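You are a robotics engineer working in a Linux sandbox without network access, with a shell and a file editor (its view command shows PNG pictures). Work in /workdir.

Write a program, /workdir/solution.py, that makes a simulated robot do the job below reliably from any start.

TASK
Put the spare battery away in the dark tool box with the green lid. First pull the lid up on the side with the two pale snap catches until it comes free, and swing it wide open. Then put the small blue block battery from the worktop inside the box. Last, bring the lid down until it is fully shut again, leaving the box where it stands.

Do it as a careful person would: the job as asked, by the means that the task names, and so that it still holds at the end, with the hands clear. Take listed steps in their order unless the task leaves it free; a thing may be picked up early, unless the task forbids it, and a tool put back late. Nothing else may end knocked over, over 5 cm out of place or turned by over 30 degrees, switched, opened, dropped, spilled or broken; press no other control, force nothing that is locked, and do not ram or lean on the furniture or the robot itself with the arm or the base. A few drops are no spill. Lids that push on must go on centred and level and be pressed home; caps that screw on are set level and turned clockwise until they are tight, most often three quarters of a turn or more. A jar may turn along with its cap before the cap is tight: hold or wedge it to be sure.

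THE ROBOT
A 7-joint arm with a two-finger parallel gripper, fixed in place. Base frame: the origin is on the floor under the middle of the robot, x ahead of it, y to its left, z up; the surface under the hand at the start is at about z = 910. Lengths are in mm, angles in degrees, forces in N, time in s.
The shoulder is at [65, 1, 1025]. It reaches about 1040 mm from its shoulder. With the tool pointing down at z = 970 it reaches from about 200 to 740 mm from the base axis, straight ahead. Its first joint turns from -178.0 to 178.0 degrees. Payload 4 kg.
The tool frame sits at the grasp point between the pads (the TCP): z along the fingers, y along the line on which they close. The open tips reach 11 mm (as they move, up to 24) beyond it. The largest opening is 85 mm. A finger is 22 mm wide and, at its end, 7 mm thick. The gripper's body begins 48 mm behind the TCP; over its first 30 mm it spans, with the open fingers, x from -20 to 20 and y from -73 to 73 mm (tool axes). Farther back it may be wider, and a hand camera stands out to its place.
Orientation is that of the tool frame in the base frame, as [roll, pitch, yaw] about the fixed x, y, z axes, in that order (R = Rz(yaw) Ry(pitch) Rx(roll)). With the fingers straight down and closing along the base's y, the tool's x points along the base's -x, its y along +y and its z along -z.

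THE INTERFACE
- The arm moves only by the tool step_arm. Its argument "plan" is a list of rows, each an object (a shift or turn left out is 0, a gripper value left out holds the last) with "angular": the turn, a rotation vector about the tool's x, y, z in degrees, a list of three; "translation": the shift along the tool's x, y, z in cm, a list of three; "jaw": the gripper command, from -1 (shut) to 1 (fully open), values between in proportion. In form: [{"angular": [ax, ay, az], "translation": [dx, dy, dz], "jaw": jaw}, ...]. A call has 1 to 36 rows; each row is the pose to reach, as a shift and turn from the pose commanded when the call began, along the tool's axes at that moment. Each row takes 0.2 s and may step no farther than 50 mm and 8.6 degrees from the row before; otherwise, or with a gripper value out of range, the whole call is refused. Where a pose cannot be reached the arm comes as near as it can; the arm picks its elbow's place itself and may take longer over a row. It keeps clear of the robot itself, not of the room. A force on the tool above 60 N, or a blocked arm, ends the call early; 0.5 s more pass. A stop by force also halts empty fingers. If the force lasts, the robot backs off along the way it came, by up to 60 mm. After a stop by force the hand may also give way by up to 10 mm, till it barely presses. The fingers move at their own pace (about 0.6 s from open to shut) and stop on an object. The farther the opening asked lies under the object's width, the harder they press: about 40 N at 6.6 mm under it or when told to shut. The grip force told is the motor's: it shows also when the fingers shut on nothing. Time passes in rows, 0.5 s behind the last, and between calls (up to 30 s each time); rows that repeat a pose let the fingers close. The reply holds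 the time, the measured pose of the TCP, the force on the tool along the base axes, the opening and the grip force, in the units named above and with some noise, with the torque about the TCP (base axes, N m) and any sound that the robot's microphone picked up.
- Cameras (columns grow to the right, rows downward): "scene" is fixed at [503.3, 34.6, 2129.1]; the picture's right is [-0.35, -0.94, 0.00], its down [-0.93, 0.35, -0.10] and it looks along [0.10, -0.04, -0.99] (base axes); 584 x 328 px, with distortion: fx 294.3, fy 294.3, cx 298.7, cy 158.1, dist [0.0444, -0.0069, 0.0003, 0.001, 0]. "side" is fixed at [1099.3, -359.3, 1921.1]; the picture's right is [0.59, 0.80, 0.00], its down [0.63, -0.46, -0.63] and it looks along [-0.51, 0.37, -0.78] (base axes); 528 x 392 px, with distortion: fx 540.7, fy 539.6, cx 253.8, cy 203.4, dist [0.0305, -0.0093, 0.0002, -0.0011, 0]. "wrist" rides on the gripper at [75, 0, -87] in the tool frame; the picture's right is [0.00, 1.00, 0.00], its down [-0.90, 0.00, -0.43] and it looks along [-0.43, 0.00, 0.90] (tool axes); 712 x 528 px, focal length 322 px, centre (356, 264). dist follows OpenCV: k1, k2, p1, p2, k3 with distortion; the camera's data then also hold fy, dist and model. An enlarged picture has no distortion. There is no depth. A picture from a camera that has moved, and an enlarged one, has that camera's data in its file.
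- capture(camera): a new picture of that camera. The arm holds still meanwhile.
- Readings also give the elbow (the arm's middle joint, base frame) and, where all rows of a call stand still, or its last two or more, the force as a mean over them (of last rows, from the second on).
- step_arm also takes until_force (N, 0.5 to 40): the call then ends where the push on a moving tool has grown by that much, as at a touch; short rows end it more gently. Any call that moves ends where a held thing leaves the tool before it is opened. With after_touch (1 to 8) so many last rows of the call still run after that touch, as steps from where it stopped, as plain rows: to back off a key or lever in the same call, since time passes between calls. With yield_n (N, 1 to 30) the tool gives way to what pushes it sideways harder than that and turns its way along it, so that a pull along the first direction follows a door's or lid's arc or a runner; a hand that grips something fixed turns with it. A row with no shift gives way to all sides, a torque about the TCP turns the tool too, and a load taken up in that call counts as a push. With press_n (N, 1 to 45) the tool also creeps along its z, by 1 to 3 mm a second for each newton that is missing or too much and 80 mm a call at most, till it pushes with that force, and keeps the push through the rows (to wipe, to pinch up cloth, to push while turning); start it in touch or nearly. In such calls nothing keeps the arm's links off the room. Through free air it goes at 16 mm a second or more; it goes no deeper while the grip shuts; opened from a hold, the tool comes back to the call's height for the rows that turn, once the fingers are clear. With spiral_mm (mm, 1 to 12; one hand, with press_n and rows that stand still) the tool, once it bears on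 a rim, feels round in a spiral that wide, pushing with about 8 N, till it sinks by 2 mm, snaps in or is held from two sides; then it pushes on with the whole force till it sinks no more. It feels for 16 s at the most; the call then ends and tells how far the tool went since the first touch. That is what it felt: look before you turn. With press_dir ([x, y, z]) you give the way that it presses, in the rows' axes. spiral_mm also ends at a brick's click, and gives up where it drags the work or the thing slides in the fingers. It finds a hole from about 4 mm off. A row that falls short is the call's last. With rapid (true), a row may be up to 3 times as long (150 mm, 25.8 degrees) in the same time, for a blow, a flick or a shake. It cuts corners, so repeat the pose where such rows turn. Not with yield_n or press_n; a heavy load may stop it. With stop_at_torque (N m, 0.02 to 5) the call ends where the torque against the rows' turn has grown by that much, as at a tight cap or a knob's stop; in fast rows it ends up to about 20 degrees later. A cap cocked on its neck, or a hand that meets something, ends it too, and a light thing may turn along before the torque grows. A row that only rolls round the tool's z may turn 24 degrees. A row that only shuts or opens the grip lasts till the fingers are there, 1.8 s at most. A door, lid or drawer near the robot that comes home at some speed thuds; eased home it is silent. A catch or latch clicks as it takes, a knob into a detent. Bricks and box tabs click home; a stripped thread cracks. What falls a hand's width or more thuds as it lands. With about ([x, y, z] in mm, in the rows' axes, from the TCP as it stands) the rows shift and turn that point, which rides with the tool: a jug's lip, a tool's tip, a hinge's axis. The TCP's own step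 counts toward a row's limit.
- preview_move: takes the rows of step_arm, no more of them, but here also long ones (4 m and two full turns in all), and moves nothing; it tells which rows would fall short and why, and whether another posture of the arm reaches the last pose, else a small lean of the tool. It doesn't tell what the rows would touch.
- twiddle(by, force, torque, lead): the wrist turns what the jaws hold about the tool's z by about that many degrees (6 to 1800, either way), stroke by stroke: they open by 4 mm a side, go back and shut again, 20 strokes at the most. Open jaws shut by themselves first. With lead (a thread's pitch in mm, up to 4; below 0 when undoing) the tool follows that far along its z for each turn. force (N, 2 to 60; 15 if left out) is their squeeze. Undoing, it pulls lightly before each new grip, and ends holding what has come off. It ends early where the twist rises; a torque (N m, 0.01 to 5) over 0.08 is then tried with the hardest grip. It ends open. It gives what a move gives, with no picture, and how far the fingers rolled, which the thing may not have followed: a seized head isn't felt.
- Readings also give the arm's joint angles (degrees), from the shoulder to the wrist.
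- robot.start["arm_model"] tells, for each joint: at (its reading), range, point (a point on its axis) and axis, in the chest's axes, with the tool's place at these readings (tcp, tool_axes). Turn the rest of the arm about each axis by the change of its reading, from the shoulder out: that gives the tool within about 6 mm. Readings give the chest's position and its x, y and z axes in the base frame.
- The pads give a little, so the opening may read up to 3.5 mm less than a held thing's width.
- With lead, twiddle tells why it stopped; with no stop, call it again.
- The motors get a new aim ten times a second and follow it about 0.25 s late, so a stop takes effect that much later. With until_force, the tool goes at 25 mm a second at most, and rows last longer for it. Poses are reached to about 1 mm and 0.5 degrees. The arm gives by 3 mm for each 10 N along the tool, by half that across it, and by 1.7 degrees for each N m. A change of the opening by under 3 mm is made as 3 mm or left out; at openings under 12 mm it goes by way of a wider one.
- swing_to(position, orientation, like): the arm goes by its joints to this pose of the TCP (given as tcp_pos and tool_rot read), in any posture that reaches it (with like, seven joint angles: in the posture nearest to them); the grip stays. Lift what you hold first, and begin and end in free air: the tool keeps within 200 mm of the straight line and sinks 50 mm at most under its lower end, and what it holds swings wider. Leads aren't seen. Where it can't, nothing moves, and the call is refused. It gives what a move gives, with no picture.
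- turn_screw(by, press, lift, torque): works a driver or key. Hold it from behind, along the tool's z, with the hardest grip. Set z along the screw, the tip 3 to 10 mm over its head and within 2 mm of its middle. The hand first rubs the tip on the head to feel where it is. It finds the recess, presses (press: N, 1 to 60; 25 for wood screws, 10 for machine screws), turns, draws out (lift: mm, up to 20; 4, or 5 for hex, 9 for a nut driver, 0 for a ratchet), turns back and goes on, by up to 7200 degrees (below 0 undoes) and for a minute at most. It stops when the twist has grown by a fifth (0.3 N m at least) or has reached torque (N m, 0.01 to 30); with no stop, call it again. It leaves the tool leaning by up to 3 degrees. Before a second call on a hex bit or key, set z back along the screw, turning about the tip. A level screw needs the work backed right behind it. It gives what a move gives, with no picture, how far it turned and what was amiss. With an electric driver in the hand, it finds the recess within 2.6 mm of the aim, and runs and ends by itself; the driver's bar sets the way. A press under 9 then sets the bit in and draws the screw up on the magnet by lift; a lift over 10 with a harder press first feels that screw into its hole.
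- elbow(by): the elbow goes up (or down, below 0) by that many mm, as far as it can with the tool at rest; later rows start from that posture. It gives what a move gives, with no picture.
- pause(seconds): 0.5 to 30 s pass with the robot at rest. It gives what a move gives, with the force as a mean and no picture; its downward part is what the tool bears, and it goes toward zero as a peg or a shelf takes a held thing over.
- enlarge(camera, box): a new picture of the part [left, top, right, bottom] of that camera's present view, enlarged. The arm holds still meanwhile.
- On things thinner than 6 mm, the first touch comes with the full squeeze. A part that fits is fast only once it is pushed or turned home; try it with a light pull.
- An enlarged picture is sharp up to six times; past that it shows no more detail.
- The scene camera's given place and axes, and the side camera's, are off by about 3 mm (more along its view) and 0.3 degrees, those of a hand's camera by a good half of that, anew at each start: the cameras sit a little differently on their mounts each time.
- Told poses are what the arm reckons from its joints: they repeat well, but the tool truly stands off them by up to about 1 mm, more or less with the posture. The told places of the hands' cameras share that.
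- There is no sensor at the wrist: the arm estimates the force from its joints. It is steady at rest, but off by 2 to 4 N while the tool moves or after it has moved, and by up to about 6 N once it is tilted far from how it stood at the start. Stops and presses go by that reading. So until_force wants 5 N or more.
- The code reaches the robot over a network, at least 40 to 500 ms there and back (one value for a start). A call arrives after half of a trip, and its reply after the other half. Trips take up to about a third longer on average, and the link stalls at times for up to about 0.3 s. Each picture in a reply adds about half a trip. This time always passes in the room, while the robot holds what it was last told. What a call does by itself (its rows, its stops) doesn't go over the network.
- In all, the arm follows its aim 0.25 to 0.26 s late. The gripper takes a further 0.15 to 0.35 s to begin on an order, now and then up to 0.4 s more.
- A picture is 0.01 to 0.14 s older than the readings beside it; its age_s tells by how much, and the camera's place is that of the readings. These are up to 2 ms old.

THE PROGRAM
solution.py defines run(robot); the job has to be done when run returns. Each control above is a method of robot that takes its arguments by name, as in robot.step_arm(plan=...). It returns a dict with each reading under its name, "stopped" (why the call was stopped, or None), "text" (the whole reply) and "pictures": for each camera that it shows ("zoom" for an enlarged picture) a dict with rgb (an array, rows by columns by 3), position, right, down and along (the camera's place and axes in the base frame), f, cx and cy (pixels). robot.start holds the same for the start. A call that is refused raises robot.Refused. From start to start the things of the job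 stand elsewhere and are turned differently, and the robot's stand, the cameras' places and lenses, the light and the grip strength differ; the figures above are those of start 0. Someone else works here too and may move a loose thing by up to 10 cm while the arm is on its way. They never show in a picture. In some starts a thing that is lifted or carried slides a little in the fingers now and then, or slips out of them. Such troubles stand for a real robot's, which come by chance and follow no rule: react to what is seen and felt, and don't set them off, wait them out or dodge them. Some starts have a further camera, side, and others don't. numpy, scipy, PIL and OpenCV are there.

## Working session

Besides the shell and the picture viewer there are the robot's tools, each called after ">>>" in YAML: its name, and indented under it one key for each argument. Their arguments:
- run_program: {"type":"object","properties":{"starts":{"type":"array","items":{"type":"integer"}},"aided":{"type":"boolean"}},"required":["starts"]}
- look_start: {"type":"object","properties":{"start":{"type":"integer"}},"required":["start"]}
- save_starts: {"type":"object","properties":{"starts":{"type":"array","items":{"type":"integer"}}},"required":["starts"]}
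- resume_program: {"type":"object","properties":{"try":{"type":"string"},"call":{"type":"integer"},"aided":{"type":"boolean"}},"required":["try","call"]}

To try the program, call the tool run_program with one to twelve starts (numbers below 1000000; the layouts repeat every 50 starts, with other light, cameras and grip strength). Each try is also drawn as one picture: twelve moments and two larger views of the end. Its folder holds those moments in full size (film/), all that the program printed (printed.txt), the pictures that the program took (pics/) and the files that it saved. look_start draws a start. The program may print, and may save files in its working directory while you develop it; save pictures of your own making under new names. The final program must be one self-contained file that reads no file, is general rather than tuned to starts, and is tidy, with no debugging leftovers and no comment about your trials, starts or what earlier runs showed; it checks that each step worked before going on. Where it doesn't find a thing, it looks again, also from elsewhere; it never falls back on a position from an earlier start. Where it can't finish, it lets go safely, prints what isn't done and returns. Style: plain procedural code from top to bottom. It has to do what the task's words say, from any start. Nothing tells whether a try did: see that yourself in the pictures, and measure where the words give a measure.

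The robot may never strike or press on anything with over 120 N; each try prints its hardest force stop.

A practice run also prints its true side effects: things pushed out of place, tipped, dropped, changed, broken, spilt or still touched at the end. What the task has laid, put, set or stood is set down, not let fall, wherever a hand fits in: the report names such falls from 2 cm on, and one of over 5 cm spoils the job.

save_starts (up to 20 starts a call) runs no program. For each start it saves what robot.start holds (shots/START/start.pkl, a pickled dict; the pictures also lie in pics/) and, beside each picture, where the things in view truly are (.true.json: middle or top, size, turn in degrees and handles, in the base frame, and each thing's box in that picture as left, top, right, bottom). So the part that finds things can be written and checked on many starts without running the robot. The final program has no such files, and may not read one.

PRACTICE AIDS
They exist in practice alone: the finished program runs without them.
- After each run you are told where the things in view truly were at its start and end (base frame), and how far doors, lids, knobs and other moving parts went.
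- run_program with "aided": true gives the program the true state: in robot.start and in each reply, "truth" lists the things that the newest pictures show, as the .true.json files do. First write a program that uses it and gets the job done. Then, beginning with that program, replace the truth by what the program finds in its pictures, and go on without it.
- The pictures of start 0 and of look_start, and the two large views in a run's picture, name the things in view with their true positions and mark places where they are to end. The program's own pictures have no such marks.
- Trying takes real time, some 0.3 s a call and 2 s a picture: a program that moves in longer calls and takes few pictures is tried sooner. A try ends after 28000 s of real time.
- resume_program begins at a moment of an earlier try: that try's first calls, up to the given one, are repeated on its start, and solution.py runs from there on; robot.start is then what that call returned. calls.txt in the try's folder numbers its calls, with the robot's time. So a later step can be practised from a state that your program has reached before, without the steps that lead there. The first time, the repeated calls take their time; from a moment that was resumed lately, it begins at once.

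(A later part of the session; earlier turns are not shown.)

View /workdir/runs/062_start404/film.png

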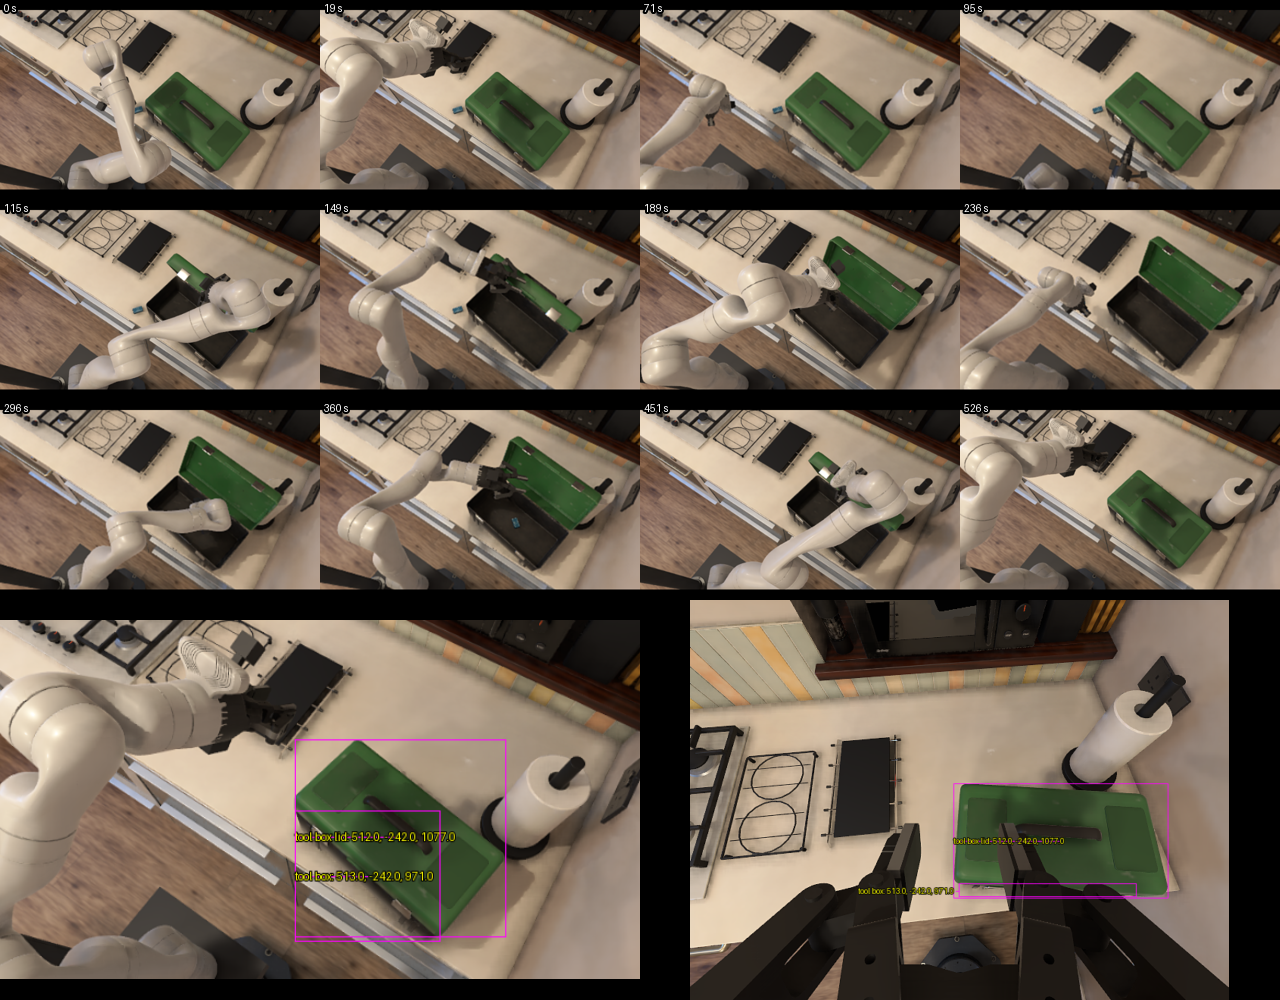

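View /workdir/runs/062_start402/film.png

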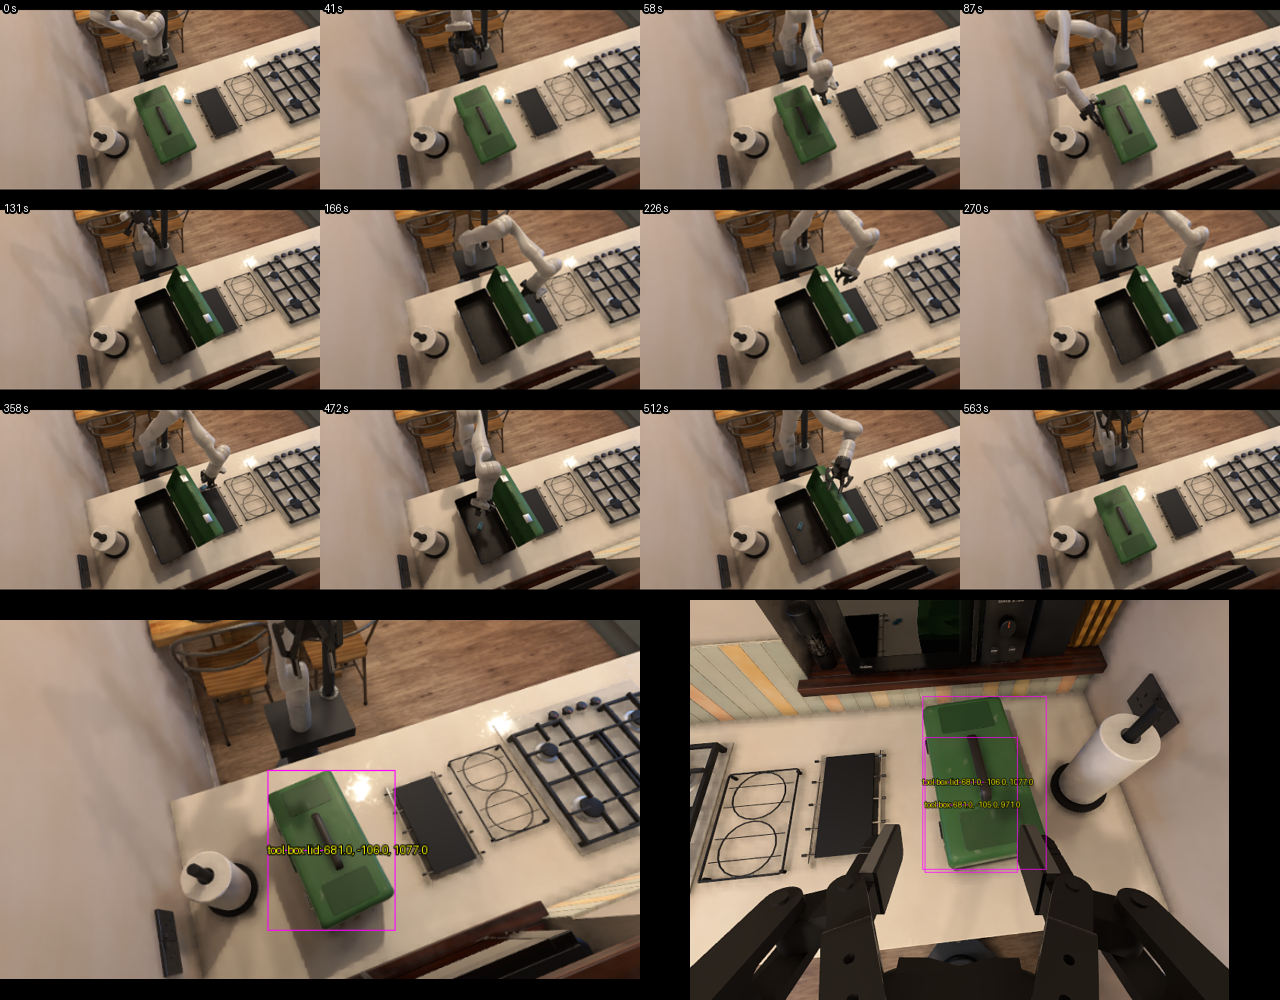

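>>> run_program:
  starts: [412,413,414,415,416,417,418,419,420,421,422,423]

```text
start 412: the program ran to its end; ended at 271 s after 146 calls; force stops 0; side effects: none; picture: runs/063_start412/film.png
truly, at the start (base frame, mm): tool box lid middle [529.0, -41.0, 1077.0], turned to -0.0 degrees (shut 0.0, open 105.0); new battery middle [537.0, 124.0, 918.0], turned -152.0 degrees; tool box middle [529.0, -40.0, 971.0], turned 5.0 degrees
truly, at the end (base frame, mm): tool box lid middle [528.0, -38.0, 1077.0], turned to -0.0 degrees (shut 0.0, open 105.0); new battery middle [525.0, -22.0, 922.0], turned -131.0 degrees; tool box middle [528.0, -37.0, 971.0], turned 4.0 degrees
truly, parts that move: tool box lid turns from 0 (shut) to 105 (open) degrees: -0 at the start, -0 to 105 on the way, -0 at the end; cutlery drawer slides from 0 (shut) to 430 (open) mm: 0 at the start, 0 to 0 on the way, 0 at the end; utensil drawer slides from 0 (shut) to 430 (open) mm: 0 at the start, 0 to 0 on the way, 0 at the end; plate drawer slides from 0 (shut) to 430 (open) mm: 0 at the start, 0 to 0 on the way, 0 at the end
Done: the battery is in the tool box and the lid is shut.

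start 413: the program ran to its end; ended at 218 s after 110 calls; force stops 0; side effects: none; picture: runs/063_start413/film.png
truly, at the start (base frame, mm): tool box lid middle [707.0, -199.0, 1077.0], turned to -0.0 degrees (shut 0.0, open 105.0); new battery middle [571.0, -29.0, 918.0], turned -51.0 degrees; tool box middle [707.0, -200.0, 971.0], turned -176.0 degrees; roasting trivet middle [745.0, 150.0, 922.0], turned -90.0 degrees; utensil drawer middle [615.0, -346.0, 800.0], slid to 0.0 (shut 0.0, open 430.0)
truly, at the end (base frame, mm): tool box lid middle [706.0, -198.0, 1077.0], turned to -0.0 degrees (shut 0.0, open 105.0); new battery middle [713.0, -228.0, 922.0], turned -41.0 degrees; tool box middle [706.0, -199.0, 971.0], turned -176.0 degrees
truly, parts that move: tool box lid turns from 0 (shut) to 105 (open) degrees: -0 at the start, -0 to 105 on the way, -0 at the end; utensil drawer slides from 0 (shut) to 430 (open) mm: 0 at the start, 0 to 0 on the way, 0 at the end; cutlery drawer slides from 0 (shut) to 430 (open) mm: 0 at the start, 0 to 0 on the way, 0 at the end; microwave door turns from 0 (shut) to 95 (open) degrees: 0 at the start, 0 to 0 on the way, 0 at the end; front side wall socket switch turns from 0 (shut) to 16 (open) degrees: 16 at the start, 16 to 16 on the way, 16 at the end; back side wall socket switch turns from 0 (shut) to 16 (open) degrees: 16 at the start, 16 to 16 on the way, 16 at the end; microwave time dial turns from 0 (shut) to 300 (open) degrees: 0 at the start, 0 to 0 on the way, 0 at the end; microwave start button slides from 0 (shut) to 2 (open) mm: -0 at the start, -0 to -0 on the way, -0 at the end
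Done: the battery is in the tool box and the lid is shut.

start 414: the program ran to its end; ended at 305 s after 151 calls; force stops 0; side effects: none; picture: runs/063_start414/film.png
truly, at the start (base frame, mm): tool box lid middle [548.0, -118.0, 1077.0], turned to -0.0 degrees (shut 0.0, open 105.0); new battery middle [402.0, 248.0, 918.0], turned -158.0 degrees; tool box middle [548.0, -117.0, 971.0], turned 8.0 degrees; roasting trivet middle [695.0, 200.0, 922.0], turned -90.0 degrees
truly, at the end (base frame, mm): tool box lid middle [548.0, -117.0, 1077.0], turned to -0.0 degrees (shut 0.0, open 105.0); new battery middle [505.0, -136.0, 922.0], turned -127.0 degrees; tool box middle [548.0, -116.0, 971.0], turned 8.0 degrees
truly, parts that move: tool box lid turns from 0 (shut) to 105 (open) degrees: -0 at the start, -0 to 105 on the way, -0 at the end; front side wall socket switch turns from 0 (shut) to 16 (open) degrees: 16 at the start, 16 to 16 on the way, 16 at the end; back side wall socket switch turns from 0 (shut) to 16 (open) degrees: 16 at the start, 16 to 16 on the way, 16 at the end; cutlery drawer slides from 0 (shut) to 430 (open) mm: 0 at the start, 0 to 0 on the way, 0 at the end; microwave door turns from 0 (shut) to 95 (open) degrees: 0 at the start, 0 to 0 on the way, 0 at the end
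The battery slipped out of the fingers.
Done: the battery is in the tool box and the lid is shut.

start 415: the program ran to its end; ended at 261 s after 120 calls; force stops 0; side effects: none; picture: runs/063_start415/film.png
truly, at the start (base frame, mm): tool box lid middle [862.0, -152.0, 1077.0], turned to -0.0 degrees (shut 0.0, open 105.0); new battery middle [579.0, 165.0, 918.0], turned 138.0 degrees; tool box middle [862.0, -151.0, 971.0], turned -1.0 degrees
truly, at the end (base frame, mm): tool box lid middle [863.0, -151.0, 1077.0], turned to -0.0 degrees (shut 0.0, open 105.0); new battery middle [806.0, -167.0, 922.0], turned 149.0 degrees; tool box middle [863.0, -150.0, 971.0], turned -1.0 degrees
truly, parts that move: tool box lid turns from 0 (shut) to 105 (open) degrees: -0 at the start, -0 to 105 on the way, -0 at the end; cutlery drawer slides from 0 (shut) to 430 (open) mm: 0 at the start, 0 to 0 on the way, 0 at the end; microwave door turns from 0 (shut) to 95 (open) degrees: 0 at the start, 0 to 0 on the way, 0 at the end; microwave time dial turns from 0 (shut) to 300 (open) degrees: 0 at the start, 0 to 0 on the way, 0 at the end; microwave stop button slides from 0 (shut) to 2 (open) mm: -0 at the start, -0 to -0 on the way, -0 at the end; microwave start button slides from 0 (shut) to 2 (open) mm: -0 at the start, -0 to -0 on the way, -0 at the end; utensil drawer slides from 0 (shut) to 430 (open) mm: 0 at the start, 0 to 0 on the way, 0 at the end
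Done: the battery is in the tool box and the lid is shut.

start 416: the program ran to its end; ended at 207 s after 110 calls; force stops 0; side effects: none; picture: runs/063_start416/film.png
truly, at the start (base frame, mm): tool box lid middle [757.0, -94.0, 1077.0], turned to -0.0 degrees (shut 0.0, open 105.0); new battery middle [453.0, 286.0, 918.0], turned -130.0 degrees; tool box middle [757.0, -95.0, 971.0], turned 156.0 degrees; utensil drawer middle [565.0, -246.0, 800.0], slid to 0.0 (shut 0.0, open 430.0)
truly, at the end (base frame, mm): tool box lid middle [756.0, -94.0, 1077.0], turned to -0.0 degrees (shut 0.0, open 105.0); new battery middle [691.0, -50.0, 922.0], turned -173.0 degrees; tool box middle [756.0, -95.0, 971.0], turned 157.0 degrees
truly, parts that move: tool box lid turns from 0 (shut) to 105 (open) degrees: -0 at the start, -0 to 105 on the way, -0 at the end; utensil drawer slides from 0 (shut) to 430 (open) mm: 0 at the start, 0 to 0 on the way, 0 at the end; microwave time dial turns from 0 (shut) to 300 (open) degrees: 0 at the start, 0 to 0 on the way, 0 at the end; microwave door turns from 0 (shut) to 95 (open) degrees: 0 at the start, 0 to 0 on the way, 0 at the end; microwave stop button slides from 0 (shut) to 2 (open) mm: -0 at the start, -0 to -0 on the way, -0 at the end; pepper mill head turns from 0 (shut) to 360 (open) degrees: -0 at the start, -0 to -0 on the way, -0 at the end; microwave start button slides from 0 (shut) to 2 (open) mm: -0 at the start, -0 to -0 on the way, -0 at the end
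Done: the battery is in the tool box and the lid is shut.

start 417: the program ran to its end; ended at 320 s after 178 calls; force stops 0; side effects: none; picture: runs/063_start417/film.png
truly, at the start (base frame, mm): tool box lid middle [740.0, -113.0, 1077.0], turned to -0.0 degrees (shut 0.0, open 105.0); new battery middle [451.0, 400.0, 918.0], turned 9.0 degrees; tool box middle [741.0, -114.0, 971.0], turned -150.0 degrees
truly, at the end (base frame, mm): tool box lid middle [741.0, -114.0, 1077.0], turned to -0.0 degrees (shut 0.0, open 105.0); new battery middle [688.0, -165.0, 922.0], turned -15.0 degrees; tool box middle [742.0, -115.0, 971.0], turned -150.0 degrees
truly, parts that move: tool box lid turns from 0 (shut) to 105 (open) degrees: -0 at the start, -0 to 105 on the way, -0 at the end; cutlery drawer slides from 0 (shut) to 430 (open) mm: 0 at the start, 0 to 0 on the way, 0 at the end; hob front right knob turns from 0 (shut) to 160 (open) degrees: 0 at the start, 0 to 0 on the way, 0 at the end; microwave door turns from 0 (shut) to 95 (open) degrees: 0 at the start, 0 to 0 on the way, 0 at the end; utensil drawer slides from 0 (shut) to 430 (open) mm: 0 at the start, 0 to 0 on the way, 0 at the end; microwave time dial turns from 0 (shut) to 300 (open) degrees: 0 at the start, 0 to 0 on the way, 0 at the end; microwave start button slides from 0 (shut) to 2 (open) mm: -0 at the start, -0 to -0 on the way, -0 at the end; front side wall socket switch turns from 0 (shut) to 16 (open) degrees: 16 at the start, 16 to 16 on the way, 16 at the end
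Done: the battery is in the tool box and the lid is shut.

start 418: the program ran to its end; ended at 225 s after 123 calls; force stops 0; side effects: none; picture: runs/063_start418/film.png
truly, at the start (base frame, mm): tool box lid middle [824.0, -172.0, 1077.0], turned to -0.0 degrees (shut 0.0, open 105.0); new battery middle [605.0, 12.0, 918.0], turned -95.0 degrees; tool box middle [824.0, -171.0, 971.0], turned 12.0 degrees; roasting trivet middle [745.0, 200.0, 922.0], turned -90.0 degrees
truly, at the end (base frame, mm): tool box lid middle [824.0, -172.0, 1077.0], turned to -0.0 degrees (shut 0.0, open 105.0); new battery middle [801.0, -178.0, 922.0], turned 12.0 degrees; tool box middle [824.0, -171.0, 971.0], turned 12.0 degrees
truly, parts that move: tool box lid turns from 0 (shut) to 105 (open) degrees: -0 at the start, -0 to 105 on the way, -0 at the end; microwave door turns from 0 (shut) to 95 (open) degrees: 0 at the start, 0 to 0 on the way, 0 at the end; microwave time dial turns from 0 (shut) to 300 (open) degrees: 0 at the start, 0 to 0 on the way, 0 at the end; microwave stop button slides from 0 (shut) to 2 (open) mm: -0 at the start, -0 to -0 on the way, -0 at the end; microwave start button slides from 0 (shut) to 2 (open) mm: -0 at the start, -0 to -0 on the way, -0 at the end; front side wall socket switch turns from 0 (shut) to 16 (open) degrees: 16 at the start, 16 to 16 on the way, 16 at the end; back side wall socket switch turns from 0 (shut) to 16 (open) degrees: 16 at the start, 16 to 16 on the way, 16 at the end
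The lip could not be used, so the lid was moved by its carrying handle.
The lip could not be used, so the lid was moved by its carrying handle.
Done: the battery is in the tool box and the lid is shut.

start 419: the program ran to its end; ended at 315 s after 172 calls; force stops 0; side effects: none; picture: runs/063_start419/film.png
truly, at the start (base frame, mm): tool box lid middle [642.0, 22.0, 1077.0], turned to -0.0 degrees (shut 0.0, open 105.0); new battery middle [445.0, 217.0, 918.0], turned -93.0 degrees; tool box middle [642.0, 23.0, 971.0], turned -1.0 degrees; roasting trivet middle [695.0, 250.0, 922.0], turned -90.0 degrees
truly, at the end (base frame, mm): tool box lid middle [642.0, 22.0, 1077.0], turned to -0.0 degrees (shut 0.0, open 105.0); new battery middle [657.0, 6.0, 922.0], turned -16.0 degrees; tool box middle [642.0, 23.0, 971.0], turned -1.0 degrees
truly, parts that move: tool box lid turns from 0 (shut) to 105 (open) degrees: -0 at the start, -0 to 105 on the way, -0 at the end; microwave door turns from 0 (shut) to 95 (open) degrees: 0 at the start, 0 to 0 on the way, 0 at the end; pepper mill head turns from 0 (shut) to 360 (open) degrees: -0 at the start, -0 to -0 on the way, -0 at the end
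Done: the battery is in the tool box and the lid is shut.

start 420: the program ran to its end; ended at 297 s after 135 calls; force stops 0; side effects: none; picture: runs/063_start420/film.png
truly, at the start (base frame, mm): tool box lid middle [683.0, -123.0, 1077.0], turned to -0.0 degrees (shut 0.0, open 105.0); new battery middle [408.0, 166.0, 918.0], turned -18.0 degrees; tool box middle [682.0, -122.0, 971.0], turned 31.0 degrees
truly, at the end (base frame, mm): tool box lid middle [681.0, -121.0, 1077.0], turned to -0.0 degrees (shut 0.0, open 105.0); new battery middle [639.0, -145.0, 922.0], turned -149.0 degrees; tool box middle [680.0, -120.0, 971.0], turned 31.0 degrees
truly, parts that move: tool box lid turns from 0 (shut) to 105 (open) degrees: -0 at the start, -0 to 105 on the way, -0 at the end; microwave door turns from 0 (shut) to 95 (open) degrees: 0 at the start, 0 to 0 on the way, 0 at the end; microwave time dial turns from 0 (shut) to 300 (open) degrees: 0 at the start, 0 to 0 on the way, 0 at the end; microwave stop button slides from 0 (shut) to 2 (open) mm: -0 at the start, -0 to -0 on the way, -0 at the end; front side wall socket switch turns from 0 (shut) to 16 (open) degrees: 16 at the start, 16 to 16 on the way, 16 at the end; back side wall socket switch turns from 0 (shut) to 16 (open) degrees: 16 at the start, 16 to 16 on the way, 16 at the end; microwave start button slides from 0 (shut) to 2 (open) mm: -0 at the start, -0 to -0 on the way, -0 at the end; cutlery drawer slides from 0 (shut) to 430 (open) mm: 0 at the start, 0 to 0 on the way, 0 at the end
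Done: the battery is in the tool box and the lid is shut.

start 421: the program ran to its end; ended at 242 s after 132 calls; force stops 0; side effects: none; picture: runs/063_start421/film.png
truly, at the start (base frame, mm): tool box lid middle [788.0, -60.0, 1077.0], turned to -0.0 degrees (shut 0.0, open 105.0); new battery middle [396.0, 264.0, 918.0], turned 176.0 degrees; tool box middle [788.0, -61.0, 971.0], turned 165.0 degrees
truly, at the end (base frame, mm): tool box lid middle [788.0, -61.0, 1077.0], turned to -0.0 degrees (shut 0.0, open 105.0); new battery middle [712.0, -43.0, 922.0], turned 165.0 degrees; tool box middle [788.0, -62.0, 971.0], turned 166.0 degrees
truly, parts that move: tool box lid turns from 0 (shut) to 105 (open) degrees: -0 at the start, -0 to 105 on the way, -0 at the end; microwave door turns from 0 (shut) to 95 (open) degrees: 0 at the start, 0 to 0 on the way, 0 at the end; pepper mill head turns from 0 (shut) to 360 (open) degrees: -0 at the start, -0 to -0 on the way, -0 at the end; microwave stop button slides from 0 (shut) to 2 (open) mm: -0 at the start, -0 to -0 on the way, -0 at the end; microwave time dial turns from 0 (shut) to 300 (open) degrees: 0 at the start, 0 to 0 on the way, 0 at the end; microwave start button slides from 0 (shut) to 2 (open) mm: -0 at the start, -0 to -0 on the way, -0 at the end; cutlery drawer slides from 0 (shut) to 430 (open) mm: 0 at the start, 0 to 0 on the way, 0 at the end
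Done: the battery is in the tool box and the lid is shut.

start 422: the program ran to its end; ended at 250 s after 117 calls; force stops 0; side effects: none; picture: runs/063_start422/film.png
truly, at the start (base frame, mm): tool box lid middle [725.0, -209.0, 1077.0], turned to -0.0 degrees (shut 0.0, open 105.0); new battery middle [545.0, 27.0, 918.0], turned -126.0 degrees; tool box middle [725.0, -208.0, 971.0], turned 17.0 degrees; kitchen roll middle [730.0, -460.0, 1042.0], turned -90.0 degrees; roasting trivet middle [745.0, 200.0, 922.0], turned -90.0 degrees
truly, at the end (base frame, mm): tool box lid middle [725.0, -208.0, 1077.0], turned to -0.0 degrees (shut 0.0, open 105.0); new battery middle [659.0, -241.0, 922.0], turned -13.0 degrees; tool box middle [724.0, -207.0, 971.0], turned 17.0 degrees
truly, parts that move: tool box lid turns from 0 (shut) to 105 (open) degrees: -0 at the start, -0 to 105 on the way, -0 at the end; microwave door turns from 0 (shut) to 95 (open) degrees: 0 at the start, 0 to 0 on the way, 0 at the end; microwave time dial turns from 0 (shut) to 300 (open) degrees: 0 at the start, 0 to 0 on the way, 0 at the end; microwave stop button slides from 0 (shut) to 2 (open) mm: -0 at the start, -0 to -0 on the way, -0 at the end; microwave start button slides from 0 (shut) to 2 (open) mm: -0 at the start, -0 to -0 on the way, -0 at the end; front side wall socket switch turns from 0 (shut) to 16 (open) degrees: 16 at the start, 16 to 16 on the way, 16 at the end
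The lip could not be used, so the lid was moved by its carrying handle.
The lip could not be used, so the lid was moved by its carrying handle.
Done: the battery is in the tool box and the lid is shut.

start 423: the program ran to its end; ended at 211 s after 105 calls; force stops 0; side effects: none; picture: runs/063_start423/film.png
truly, at the start (base frame, mm): tool box lid middle [811.0, -93.0, 1077.0], turned to -0.0 degrees (shut 0.0, open 105.0); new battery middle [465.0, 436.0, 918.0], turned 179.0 degrees; tool box middle [811.0, -94.0, 971.0], turned -175.0 degrees
truly, at the end (base frame, mm): tool box lid middle [810.0, -93.0, 1077.0], turned to -0.0 degrees (shut 0.0, open 105.0); new battery middle [735.0, -100.0, 922.0], turned -175.0 degrees; tool box middle [810.0, -94.0, 971.0], turned -175.0 degrees
truly, parts that move: tool box lid turns from 0 (shut) to 105 (open) degrees: -0 at the start, -0 to 105 on the way, -0 at the end; microwave door turns from 0 (shut) to 95 (open) degrees: 0 at the start, 0 to 0 on the way, 0 at the end; microwave stop button slides from 0 (shut) to 2 (open) mm: -0 at the start, -0 to -0 on the way, -0 at the end; microwave time dial turns from 0 (shut) to 300 (open) degrees: 0 at the start, 0 to 0 on the way, 0 at the end
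Done: the battery is in the tool box and the lid is shut.
```

>>> run_program:
  starts: [424,425,426,427,428,429,430,431,432,433,434,435]

```text
start 424: the program ran to its end; ended at 472 s after 252 calls; force stops 0; side effects: none; picture: runs/064_start424/film.png
truly, at the start (base frame, mm): tool box lid middle [604.0, -222.0, 1077.0], turned to -0.0 degrees (shut 0.0, open 105.0); new battery middle [643.0, -18.0, 918.0], turned 95.0 degrees; tool box middle [604.0, -221.0, 971.0], turned -15.0 degrees; roasting trivet middle [745.0, 150.0, 922.0], turned -90.0 degrees; cutlery drawer middle [615.0, 229.0, 800.0], slid to 0.0 (shut 0.0, open 430.0); wire trivet middle [720.0, 400.0, 921.0], turned -90.0 degrees
truly, at the end (base frame, mm): tool box lid middle [604.0, -225.0, 1077.0], turned to -0.0 degrees (shut 0.0, open 105.0); new battery middle [597.0, -236.0, 922.0], turned 121.0 degrees; tool box middle [604.0, -224.0, 971.0], turned -14.0 degrees
truly, parts that move: tool box lid turns from 0 (shut) to 105 (open) degrees: -0 at the start, -0 to 105 on the way, -0 at the end; cutlery drawer slides from 0 (shut) to 430 (open) mm: 0 at the start, 0 to 0 on the way, 0 at the end; utensil drawer slides from 0 (shut) to 430 (open) mm: 0 at the start, 0 to 0 on the way, 0 at the end; pepper mill head turns from 0 (shut) to 360 (open) degrees: -0 at the start, -0 to -0 on the way, -0 at the end; microwave door turns from 0 (shut) to 95 (open) degrees: 0 at the start, 0 to 0 on the way, 0 at the end; microwave time dial turns from 0 (shut) to 300 (open) degrees: 0 at the start, 0 to 0 on the way, 0 at the end; microwave start button slides from 0 (shut) to 2 (open) mm: -0 at the start, -0 to -0 on the way, -0 at the end; microwave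 stop button slides from 0 (shut) to 2 (open) mm: -0 at the start, -0 to -0 on the way, -0 at the end
The battery slipped out of the fingers.
Done: the battery is in the tool box and the lid is shut.

start 425: the program ran to its end; ended at 282 s after 159 calls; force stops 0; side effects: none; picture: runs/064_start425/film.png
truly, at the start (base frame, mm): tool box lid middle [766.0, -161.0, 1077.0], turned to -0.0 degrees (shut 0.0, open 105.0); new battery middle [699.0, 10.0, 918.0], turned 155.0 degrees; tool box middle [766.0, -160.0, 971.0], turned -5.0 degrees; utensil drawer middle [665.0, -296.0, 800.0], slid to 0.0 (shut 0.0, open 430.0)
truly, at the end (base frame, mm): tool box lid middle [766.0, -161.0, 1077.0], turned to -0.0 degrees (shut 0.0, open 105.0); new battery middle [689.0, -151.0, 922.0], turned 175.0 degrees; tool box middle [766.0, -160.0, 971.0], turned -5.0 degrees
truly, parts that move: tool box lid turns from 0 (shut) to 105 (open) degrees: -0 at the start, -0 to 105 on the way, -0 at the end; utensil drawer slides from 0 (shut) to 430 (open) mm: 0 at the start, 0 to 0 on the way, 0 at the end; microwave time dial turns from 0 (shut) to 300 (open) degrees: 0 at the start, 0 to 0 on the way, 0 at the end; microwave stop button slides from 0 (shut) to 2 (open) mm: -0 at the start, -0 to -0 on the way, -0 at the end; front side wall socket switch turns from 0 (shut) to 16 (open) degrees: 16 at the start, 16 to 16 on the way, 16 at the end; back side wall socket switch turns from 0 (shut) to 16 (open) degrees: 16 at the start, 16 to 16 on the way, 16 at the end; microwave start button slides from 0 (shut) to 2 (open) mm: -0 at the start, -0 to -0 on the way, -0 at the end; microwave door turns from 0 (shut) to 95 (open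) degrees: 0 at the start, 0 to 0 on the way, 0 at the end
Done: the battery is in the tool box and the lid is shut.

start 426: the program ran to its end; ended at 221 s after 106 calls; force stops 0; side effects: none; picture: runs/064_start426/film.png
truly, at the start (base frame, mm): tool box lid middle [667.0, -149.0, 1077.0], turned to -0.0 degrees (shut 0.0, open 105.0); new battery middle [455.0, 303.0, 918.0], turned -35.0 degrees; tool box middle [667.0, -150.0, 971.0], turned 165.0 degrees; utensil drawer middle [565.0, -246.0, 800.0], slid to 0.0 (shut 0.0, open 430.0)
truly, at the end (base frame, mm): tool box lid middle [669.0, -147.0, 1077.0], turned to -0.0 degrees (shut 0.0, open 105.0); new battery middle [672.0, -146.0, 922.0], turned -16.0 degrees; tool box middle [668.0, -148.0, 971.0], turned 165.0 degrees
truly, parts that move: tool box lid turns from 0 (shut) to 105 (open) degrees: -0 at the start, -0 to 103.5 on the way, -0 at the end; utensil drawer slides from 0 (shut) to 430 (open) mm: 0 at the start, 0 to 0 on the way, 0 at the end; microwave door turns from 0 (shut) to 95 (open) degrees: 0 at the start, 0 to 0 on the way, 0 at the end; microwave stop button slides from 0 (shut) to 2 (open) mm: -0 at the start, -0 to -0 on the way, -0 at the end; microwave time dial turns from 0 (shut) to 300 (open) degrees: 0 at the start, 0 to 0 on the way, 0 at the end; microwave start button slides from 0 (shut) to 2 (open) mm: -0 at the start, -0 to -0 on the way, -0 at the end; front side wall socket switch turns from 0 (shut) to 16 (open) degrees: 16 at the start, 16 to 16 on the way, 16 at the end; back side wall socket switch turns from 0 (shut) to 16 (open) degrees: 16 at the start, 16 to 16 on the way, 16 at the end
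Done: the battery is in the tool box and the lid is shut.

start 427: the program ran to its end; ended at 204 s after 119 calls; force stops 0; side effects: none; picture: runs/064_start427/film.png
truly, at the start (base frame, mm): tool box lid middle [772.0, -106.0, 1077.0], turned to -0.0 degrees (shut 0.0, open 105.0); new battery middle [549.0, 42.0, 918.0], turned 163.0 degrees; tool box middle [772.0, -107.0, 971.0], turned 180.0 degrees
truly, at the end (base frame, mm): tool box lid middle [772.0, -106.0, 1077.0], turned to -0.0 degrees (shut 0.0, open 105.0); new battery middle [695.0, -122.0, 922.0], turned 149.0 degrees; tool box middle [772.0, -107.0, 971.0], turned 180.0 degrees
truly, parts that move: tool box lid turns from 0 (shut) to 105 (open) degrees: -0 at the start, -0 to 105 on the way, -0 at the end; microwave door turns from 0 (shut) to 95 (open) degrees: 0 at the start, 0 to 0 on the way, 0 at the end; microwave time dial turns from 0 (shut) to 300 (open) degrees: 0 at the start, 0 to 0 on the way, 0 at the end; microwave stop button slides from 0 (shut) to 2 (open) mm: -0 at the start, -0 to -0 on the way, -0 at the end; microwave start button slides from 0 (shut) to 2 (open) mm: -0 at the start, -0 to -0 on the way, -0 at the end; pepper mill head turns from 0 (shut) to 360 (open) degrees: -0 at the start, -0 to -0 on the way, -0 at the end
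Done: the battery is in the tool box and the lid is shut.

start 428: the program ran to its end; ended at 293 s after 139 calls; force stops 0; side effects: none; picture: runs/064_start428/film.png
truly, at the start (base frame, mm): tool box lid middle [557.0, -176.0, 1077.0], turned to -0.0 degrees (shut 0.0, open 105.0); new battery middle [367.0, 254.0, 918.0], turned 175.0 degrees; tool box middle [557.0, -175.0, 971.0], turned 10.0 degrees; roasting trivet middle [695.0, 200.0, 922.0], turned -90.0 degrees; kitchen roll middle [680.0, -460.0, 1042.0], turned -90.0 degrees
truly, at the end (base frame, mm): tool box lid middle [558.0, -176.0, 1077.0], turned to -0.0 degrees (shut 0.0, open 105.0); new battery middle [499.0, -204.0, 922.0], turned -124.0 degrees; tool box middle [558.0, -175.0, 971.0], turned 11.0 degrees
truly, parts that move: tool box lid turns from 0 (shut) to 105 (open) degrees: -0 at the start, -0 to 105 on the way, -0 at the end; microwave start button slides from 0 (shut) to 2 (open) mm: -0 at the start, -0 to -0 on the way, -0 at the end; cutlery drawer slides from 0 (shut) to 430 (open) mm: 0 at the start, 0 to 0 on the way, 0 at the end; microwave door turns from 0 (shut) to 95 (open) degrees: 0 at the start, 0 to 0 on the way, 0 at the end
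Done: the battery is in the tool box and the lid is shut.

start 429: the program ran to its end; ended at 269 s after 134 calls; force stops 0; side effects: none; picture: runs/064_start429/film.png
truly, at the start (base frame, mm): tool box lid middle [599.0, -174.0, 1077.0], turned to -0.0 degrees (shut 0.0, open 105.0); new battery middle [475.0, 215.0, 918.0], turned 151.0 degrees; tool box middle [599.0, -173.0, 971.0], turned 23.0 degrees; roasting trivet middle [745.0, 200.0, 922.0], turned -90.0 degrees
truly, at the end (base frame, mm): tool box lid middle [599.0, -173.0, 1077.0], turned to -0.0 degrees (shut 0.0, open 105.0); new battery middle [595.0, -160.0, 922.0], turned 53.0 degrees; tool box middle [599.0, -172.0, 971.0], turned 23.0 degrees
truly, parts that move: tool box lid turns from 0 (shut) to 105 (open) degrees: -0 at the start, -0 to 105 on the way, -0 at the end; microwave door turns from 0 (shut) to 95 (open) degrees: 0 at the start, 0 to 0 on the way, 0 at the end; microwave time dial turns from 0 (shut) to 300 (open) degrees: 0 at the start, 0 to 0 on the way, 0 at the end; cutlery drawer slides from 0 (shut) to 430 (open) mm: 0 at the start, 0 to 0 on the way, 0 at the end
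Done: the battery is in the tool box and the lid is shut.

start 430: the program ran to its end; ended at 236 s after 135 calls; force stops 0; side effects: none; picture: runs/064_start430/film.png
truly, at the start (base frame, mm): tool box lid middle [785.0, -31.0, 1077.0], turned to -0.0 degrees (shut 0.0, open 105.0); new battery middle [506.0, 373.0, 918.0], turned -46.0 degrees; tool box middle [785.0, -30.0, 971.0], turned -3.0 degrees
truly, at the end (base frame, mm): tool box lid middle [785.0, -30.0, 1077.0], turned to -0.0 degrees (shut 0.0, open 105.0); new battery middle [694.0, -38.0, 922.0], turned -48.0 degrees; tool box middle [785.0, -29.0, 971.0], turned -3.0 degrees
truly, parts that move: tool box lid turns from 0 (shut) to 105 (open) degrees: -0 at the start, -0 to 105 on the way, -0 at the end; hob front right knob turns from 0 (shut) to 160 (open) degrees: 0 at the start, 0 to 0 on the way, 0 at the end; pepper mill head turns from 0 (shut) to 360 (open) degrees: -0 at the start, -0 to -0 on the way, -0 at the end; microwave door turns from 0 (shut) to 95 (open) degrees: 0 at the start, 0 to 0 on the way, 0 at the end; microwave time dial turns from 0 (shut) to 300 (open) degrees: 0 at the start, 0 to 0 on the way, 0 at the end; microwave start button slides from 0 (shut) to 2 (open) mm: -0 at the start, -0 to -0 on the way, -0 at the end
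Done: the battery is in the tool box and the lid is shut.

start 431: the program ran to its end; ended at 276 s after 147 calls; force stops 0; side effects: none; picture: runs/064_start431/film.png
truly, at the start (base frame, mm): tool box lid middle [676.0, -150.0, 1077.0], turned to -0.0 degrees (shut 0.0, open 105.0); new battery middle [461.0, 240.0, 918.0], turned 170.0 degrees; tool box middle [676.0, -151.0, 971.0], turned -159.0 degrees
truly, at the end (base frame, mm): tool box lid middle [677.0, -151.0, 1077.0], turned to -0.0 degrees (shut 0.0, open 105.0); new battery middle [579.0, -189.0, 922.0], turned 171.0 degrees; tool box middle [677.0, -152.0, 971.0], turned -159.0 degrees
truly, parts that move: tool box lid turns from 0 (shut) to 105 (open) degrees: -0 at the start, -0 to 105 on the way, -0 at the end; cutlery drawer slides from 0 (shut) to 430 (open) mm: 0 at the start, 0 to 0 on the way, 0 at the end; pepper mill head turns from 0 (shut) to 360 (open) degrees: -0 at the start, -0 to -0 on the way, -0 at the end; microwave door turns from 0 (shut) to 95 (open) degrees: 0 at the start, 0 to 0 on the way, 0 at the end; utensil drawer slides from 0 (shut) to 430 (open) mm: 0 at the start, 0 to 0 on the way, 0 at the end; microwave time dial turns from 0 (shut) to 300 (open) degrees: 0 at the start, 0 to 0 on the way, 0 at the end; microwave start button slides from 0 (shut) to 2 (open) mm: -0 at the start, -0 to -0 on the way, -0 at the end; microwave stop button slides from 0 (shut) to 2 (open) mm: -0 at the start, -0 to -0 on the way, -0 at the end
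Done: the battery is in the tool box and the lid is shut.

start 432: the program ran to its end; ended at 348 s after 161 calls; force stops 0; side effects: none; picture: runs/064_start432/film.png
truly, at the start (base frame, mm): tool box lid middle [573.0, -78.0, 1077.0], turned to -0.0 degrees (shut 0.0, open 105.0); new battery middle [436.0, 258.0, 918.0], turned -61.0 degrees; tool box middle [574.0, -78.0, 971.0], turned -78.0 degrees
truly, at the end (base frame, mm): tool box lid middle [575.0, -78.0, 1077.0], turned to -0.0 degrees (shut 0.0, open 105.0); new battery middle [589.0, -77.0, 922.0], turned -108.0 degrees; tool box middle [576.0, -78.0, 971.0], turned -78.0 degrees
truly, parts that move: tool box lid turns from 0 (shut) to 105 (open) degrees: -0 at the start, -0 to 105 on the way, -0 at the end; cutlery drawer slides from 0 (shut) to 430 (open) mm: 0 at the start, 0 to 0 on the way, 0 at the end; utensil drawer slides from 0 (shut) to 430 (open) mm: 0 at the start, 0 to 0 on the way, 0 at the end; microwave door turns from 0 (shut) to 95 (open) degrees: 0 at the start, 0 to 0 on the way, 0 at the end; microwave time dial turns from 0 (shut) to 300 (open) degrees: 0 at the start, 0 to 0 on the way, 0 at the end; microwave stop button slides from 0 (shut) to 2 (open) mm: -0 at the start, -0 to -0 on the way, -0 at the end; plate drawer slides from 0 (shut) to 430 (open) mm: 0 at the start, 0 to 0 on the way, 0 at the end; tea towel drawer slides from 0 (shut) to 430 (open) mm: 0 at the start, 0 to 0 on the way, 0 at the end
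Done: the battery is in the tool box and the lid is shut.

start 433: the program ran to its end; ended at 222 s after 108 calls; force stops 0; side effects: none; picture: runs/064_start433/film.png
truly, at the start (base frame, mm): tool box lid middle [690.0, -271.0, 1077.0], turned to -0.0 degrees (shut 0.0, open 105.0); new battery middle [385.0, -138.0, 918.0], turned -66.0 degrees; tool box middle [690.0, -272.0, 971.0], turned 170.0 degrees; roasting trivet middle [695.0, 150.0, 922.0], turned -90.0 degrees; cutlery drawer middle [565.0, 229.0, 800.0], slid to 0.0 (shut 0.0, open 430.0)
truly, at the end (base frame, mm): tool box lid middle [690.0, -271.0, 1077.0], turned to -0.0 degrees (shut 0.0, open 105.0); new battery middle [632.0, -262.0, 922.0], turned 171.0 degrees; tool box middle [690.0, -272.0, 971.0], turned 170.0 degrees
truly, parts that move: tool box lid turns from 0 (shut) to 105 (open) degrees: -0 at the start, -0 to 98.9 on the way, -0 at the end; cutlery drawer slides from 0 (shut) to 430 (open) mm: 0 at the start, 0 to 0 on the way, 0 at the end; microwave door turns from 0 (shut) to 95 (open) degrees: 0 at the start, 0 to 0 on the way, 0 at the end; microwave time dial turns from 0 (shut) to 300 (open) degrees: 0 at the start, 0 to 0 on the way, 0 at the end; microwave stop button slides from 0 (shut) to 2 (open) mm: -0 at the start, -0 to -0 on the way, -0 at the end; microwave start button slides from 0 (shut) to 2 (open) mm: -0 at the start, -0 to -0 on the way, -0 at the end; front side wall socket switch turns from 0 (shut) to 16 (open) degrees: 16 at the start, 16 to 16 on the way, 16 at the end; back side wall socket switch turns from 0 (shut) to 16 (open) degrees: 16 at the start, 16 to 16 on the way, 16 at the end
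Done: the battery is in the tool box and the lid is shut.

start 434: the program ran to its end; ended at 323 s after 136 calls; force stops 0; side effects: none; picture: runs/064_start434/film.png
truly, at the start (base frame, mm): tool box lid middle [724.0, -121.0, 1077.0], turned to -0.0 degrees (shut 0.0, open 105.0); new battery middle [484.0, 81.0, 918.0], turned -49.0 degrees; tool box middle [723.0, -121.0, 971.0], turned 89.0 degrees
truly, at the end (base frame, mm): tool box lid middle [727.0, -122.0, 1077.0], turned to -0.0 degrees (shut 0.0, open 105.0); new battery middle [746.0, -109.0, 922.0], turned -76.0 degrees; tool box middle [726.0, -122.0, 971.0], turned 89.0 degrees
truly, parts that move: tool box lid turns from 0 (shut) to 105 (open) degrees: -0 at the start, -0 to 105 on the way, -0 at the end; front side wall socket switch turns from 0 (shut) to 16 (open) degrees: 16 at the start, 16 to 16 on the way, 16 at the end; back side wall socket switch turns from 0 (shut) to 16 (open) degrees: 16 at the start, 16 to 16 on the way, 16 at the end
The lip could not be used, so the lid was moved by its carrying handle.
The lip could not be used, so the lid was moved by its carrying handle.
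Done: the battery is in the tool box and the lid is shut.

start 435: the program ran to its end; ended at 362 s after 177 calls; force stops 0; side effects: none; picture: runs/064_start435/film.png
truly, at the start (base frame, mm): tool box lid middle [774.0, -240.0, 1077.0], turned to -0.0 degrees (shut 0.0, open 105.0); new battery middle [632.0, -21.0, 918.0], turned 143.0 degrees; tool box middle [774.0, -241.0, 971.0], turned -159.0 degrees; roasting trivet middle [795.0, 150.0, 922.0], turned -90.0 degrees; cutlery drawer middle [665.0, 229.0, 800.0], slid to 0.0 (shut 0.0, open 430.0)
truly, at the end (base frame, mm): tool box lid middle [773.0, -237.0, 1077.0], turned to -0.0 degrees (shut 0.0, open 105.0); new battery middle [697.0, -278.0, 922.0], turned 156.0 degrees; tool box middle [773.0, -238.0, 971.0], turned -159.0 degrees
truly, parts that move: tool box lid turns from 0 (shut) to 105 (open) degrees: -0 at the start, -0 to 105 on the way, -0 at the end; cutlery drawer slides from 0 (shut) to 430 (open) mm: 0 at the start, 0 to 0 on the way, 0 at the end; microwave door turns from 0 (shut) to 95 (open) degrees: 0 at the start, 0 to 0 on the way, 0 at the end; microwave stop button slides from 0 (shut) to 2 (open) mm: -0 at the start, -0 to -0 on the way, -0 at the end; microwave time dial turns from 0 (shut) to 300 (open) degrees: 0 at the start, 0 to 0 on the way, 0 at the end; microwave start button slides from 0 (shut) to 2 (open) mm: -0 at the start, -0 to -0 on the way, -0 at the end; front side wall socket switch turns from 0 (shut) to 16 (open) degrees: 16 at the start, 16 to 16 on the way, 16 at the end; back side wall socket switch turns from 0 (shut) to 16 (open) degrees: 16 at the start, 16 to 16 on the way, 16 at the end
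Done: the battery is in the tool box and the lid is shut.
```

>>> run_program:
  starts: [436,437,438,439]

```text
start 436: the program ran to its end; ended at 259 s after 128 calls; force stops 0; side effects: none; picture: runs/065_start436/film.png
truly, at the start (base frame, mm): tool box lid middle [607.0, -145.0, 1077.0], turned to -0.0 degrees (shut 0.0, open 105.0); new battery middle [463.0, 186.0, 918.0], turned -149.0 degrees; tool box middle [608.0, -144.0, 971.0], turned -42.0 degrees
truly, at the end (base frame, mm): tool box lid middle [608.0, -143.0, 1077.0], turned to -0.0 degrees (shut 0.0, open 105.0); new battery middle [598.0, -154.0, 922.0], turned -88.0 degrees; tool box middle [608.0, -142.0, 971.0], turned -42.0 degrees
truly, parts that move: tool box lid turns from 0 (shut) to 105 (open) degrees: -0 at the start, -0 to 105 on the way, -0 at the end; cutlery drawer slides from 0 (shut) to 430 (open) mm: 0 at the start, 0 to 0 on the way, 0 at the end; microwave door turns from 0 (shut) to 95 (open) degrees: 0 at the start, 0 to 0 on the way, 0 at the end
Done: the battery is in the tool box and the lid is shut.

start 437: the program ran to its end; ended at 294 s after 152 calls; force stops 0; side effects: none; picture: runs/065_start437/film.png
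truly, at the start (base frame, mm): tool box lid middle [829.0, -124.0, 1077.0], turned to -0.0 degrees (shut 0.0, open 105.0); new battery middle [524.0, 226.0, 918.0], turned -76.0 degrees; tool box middle [829.0, -125.0, 971.0], turned -166.0 degrees
truly, at the end (base frame, mm): tool box lid middle [826.0, -127.0, 1077.0], turned to -0.0 degrees (shut 0.0, open 105.0); new battery middle [778.0, -142.0, 922.0], turned -167.0 degrees; tool box middle [826.0, -128.0, 971.0], turned -166.0 degrees
truly, parts that move: tool box lid turns from 0 (shut) to 105 (open) degrees: -0 at the start, -0 to 105 on the way, -0 at the end; microwave door turns from 0 (shut) to 95 (open) degrees: 0 at the start, 0 to 0 on the way, 0 at the end; microwave stop button slides from 0 (shut) to 2 (open) mm: -0 at the start, -0 to -0 on the way, -0 at the end; microwave time dial turns from 0 (shut) to 300 (open) degrees: 0 at the start, 0 to 0 on the way, 0 at the end; microwave start button slides from 0 (shut) to 2 (open) mm: -0 at the start, -0 to -0 on the way, -0 at the end; pepper mill head turns from 0 (shut) to 360 (open) degrees: -0 at the start, -0 to -0 on the way, -0 at the end; front side wall socket switch turns from 0 (shut) to 16 (open) degrees: 16 at the start, 16 to 16 on the way, 16 at the end; back side wall socket switch turns from 0 (shut) to 16 (open) degrees: 16 at the start, 16 to 16 on the way, 16 at the end
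Done: the battery is in the tool box and the lid is shut.

start 438: the program ran to its end; ended at 298 s after 134 calls; force stops 0; side effects: none; picture: runs/065_start438/film.png
truly, at the start (base frame, mm): tool box lid middle [595.0, -211.0, 1077.0], turned to -0.0 degrees (shut 0.0, open 105.0); new battery middle [596.0, 50.0, 918.0], turned 125.0 degrees; tool box middle [595.0, -210.0, 971.0], turned 6.0 degrees; roasting trivet middle [745.0, 200.0, 922.0], turned -90.0 degrees; cutlery drawer middle [615.0, 279.0, 800.0], slid to 0.0 (shut 0.0, open 430.0)
truly, at the end (base frame, mm): tool box lid middle [596.0, -209.0, 1077.0], turned to -0.0 degrees (shut 0.0, open 105.0); new battery middle [597.0, -222.0, 922.0], turned 156.0 degrees; tool box middle [596.0, -208.0, 971.0], turned 6.0 degrees
truly, parts that move: tool box lid turns from 0 (shut) to 105 (open) degrees: -0 at the start, -0 to 105 on the way, -0 at the end; cutlery drawer slides from 0 (shut) to 430 (open) mm: 0 at the start, 0 to 0 on the way, 0 at the end; utensil drawer slides from 0 (shut) to 430 (open) mm: 0 at the start, 0 to 0 on the way, 0 at the end; microwave door turns from 0 (shut) to 95 (open) degrees: 0 at the start, 0 to 0 on the way, 0 at the end; microwave time dial turns from 0 (shut) to 300 (open) degrees: 0 at the start, 0 to 0 on the way, 0 at the end; front side wall socket switch turns from 0 (shut) to 16 (open) degrees: 16 at the start, 16 to 16 on the way, 16 at the end; microwave stop button slides from 0 (shut) to 2 (open) mm: -0 at the start, -0 to -0 on the way, -0 at the end; back side wall socket switch turns from 0 (shut) to 16 (open) degrees: 16 at the start, 16 to 16 on the way, 16 at the end
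Done: the battery is in the tool box and the lid is shut.

start 439: the program ran to its end; ended at 279 s after 121 calls; force stops 0; side effects: none; picture: runs/065_start439/film.png
truly, at the start (base frame, mm): tool box lid middle [789.0, -191.0, 1077.0], turned to -0.0 degrees (shut 0.0, open 105.0); new battery middle [524.0, 58.0, 918.0], turned 101.0 degrees; tool box middle [789.0, -192.0, 971.0], turned 174.0 degrees; utensil drawer middle [615.0, -296.0, 800.0], slid to 0.0 (shut 0.0, open 430.0); roasting trivet middle [745.0, 200.0, 922.0], turned -90.0 degrees
truly, at the end (base frame, mm): tool box lid middle [789.0, -191.0, 1077.0], turned to -0.0 degrees (shut 0.0, open 105.0); new battery middle [700.0, -194.0, 922.0], turned 129.0 degrees; tool box middle [789.0, -192.0, 971.0], turned 174.0 degrees
truly, parts that move: tool box lid turns from 0 (shut) to 105 (open) degrees: -0 at the start, -0 to 105 on the way, -0 at the end; utensil drawer slides from 0 (shut) to 430 (open) mm: 0 at the start, 0 to 0 on the way, 0 at the end; cutlery drawer slides from 0 (shut) to 430 (open) mm: 0 at the start, 0 to 0 on the way, 0 at the end; microwave door turns from 0 (shut) to 95 (open) degrees: 0 at the start, 0 to 0 on the way, 0 at the end; microwave stop button slides from 0 (shut) to 2 (open) mm: -0 at the start, -0 to -0 on the way, -0 at the end; microwave time dial turns from 0 (shut) to 300 (open) degrees: 0 at the start, 0 to 0 on the way, 0 at the end; microwave start button slides from 0 (shut) to 2 (open) mm: -0 at the start, -0 to -0 on the way, -0 at the end; front side wall socket switch turns from 0 (shut) to 16 (open) degrees: 16 at the start, 16 to 16 on the way, 16 at the end
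Done: the battery is in the tool box and the lid is shut.
```

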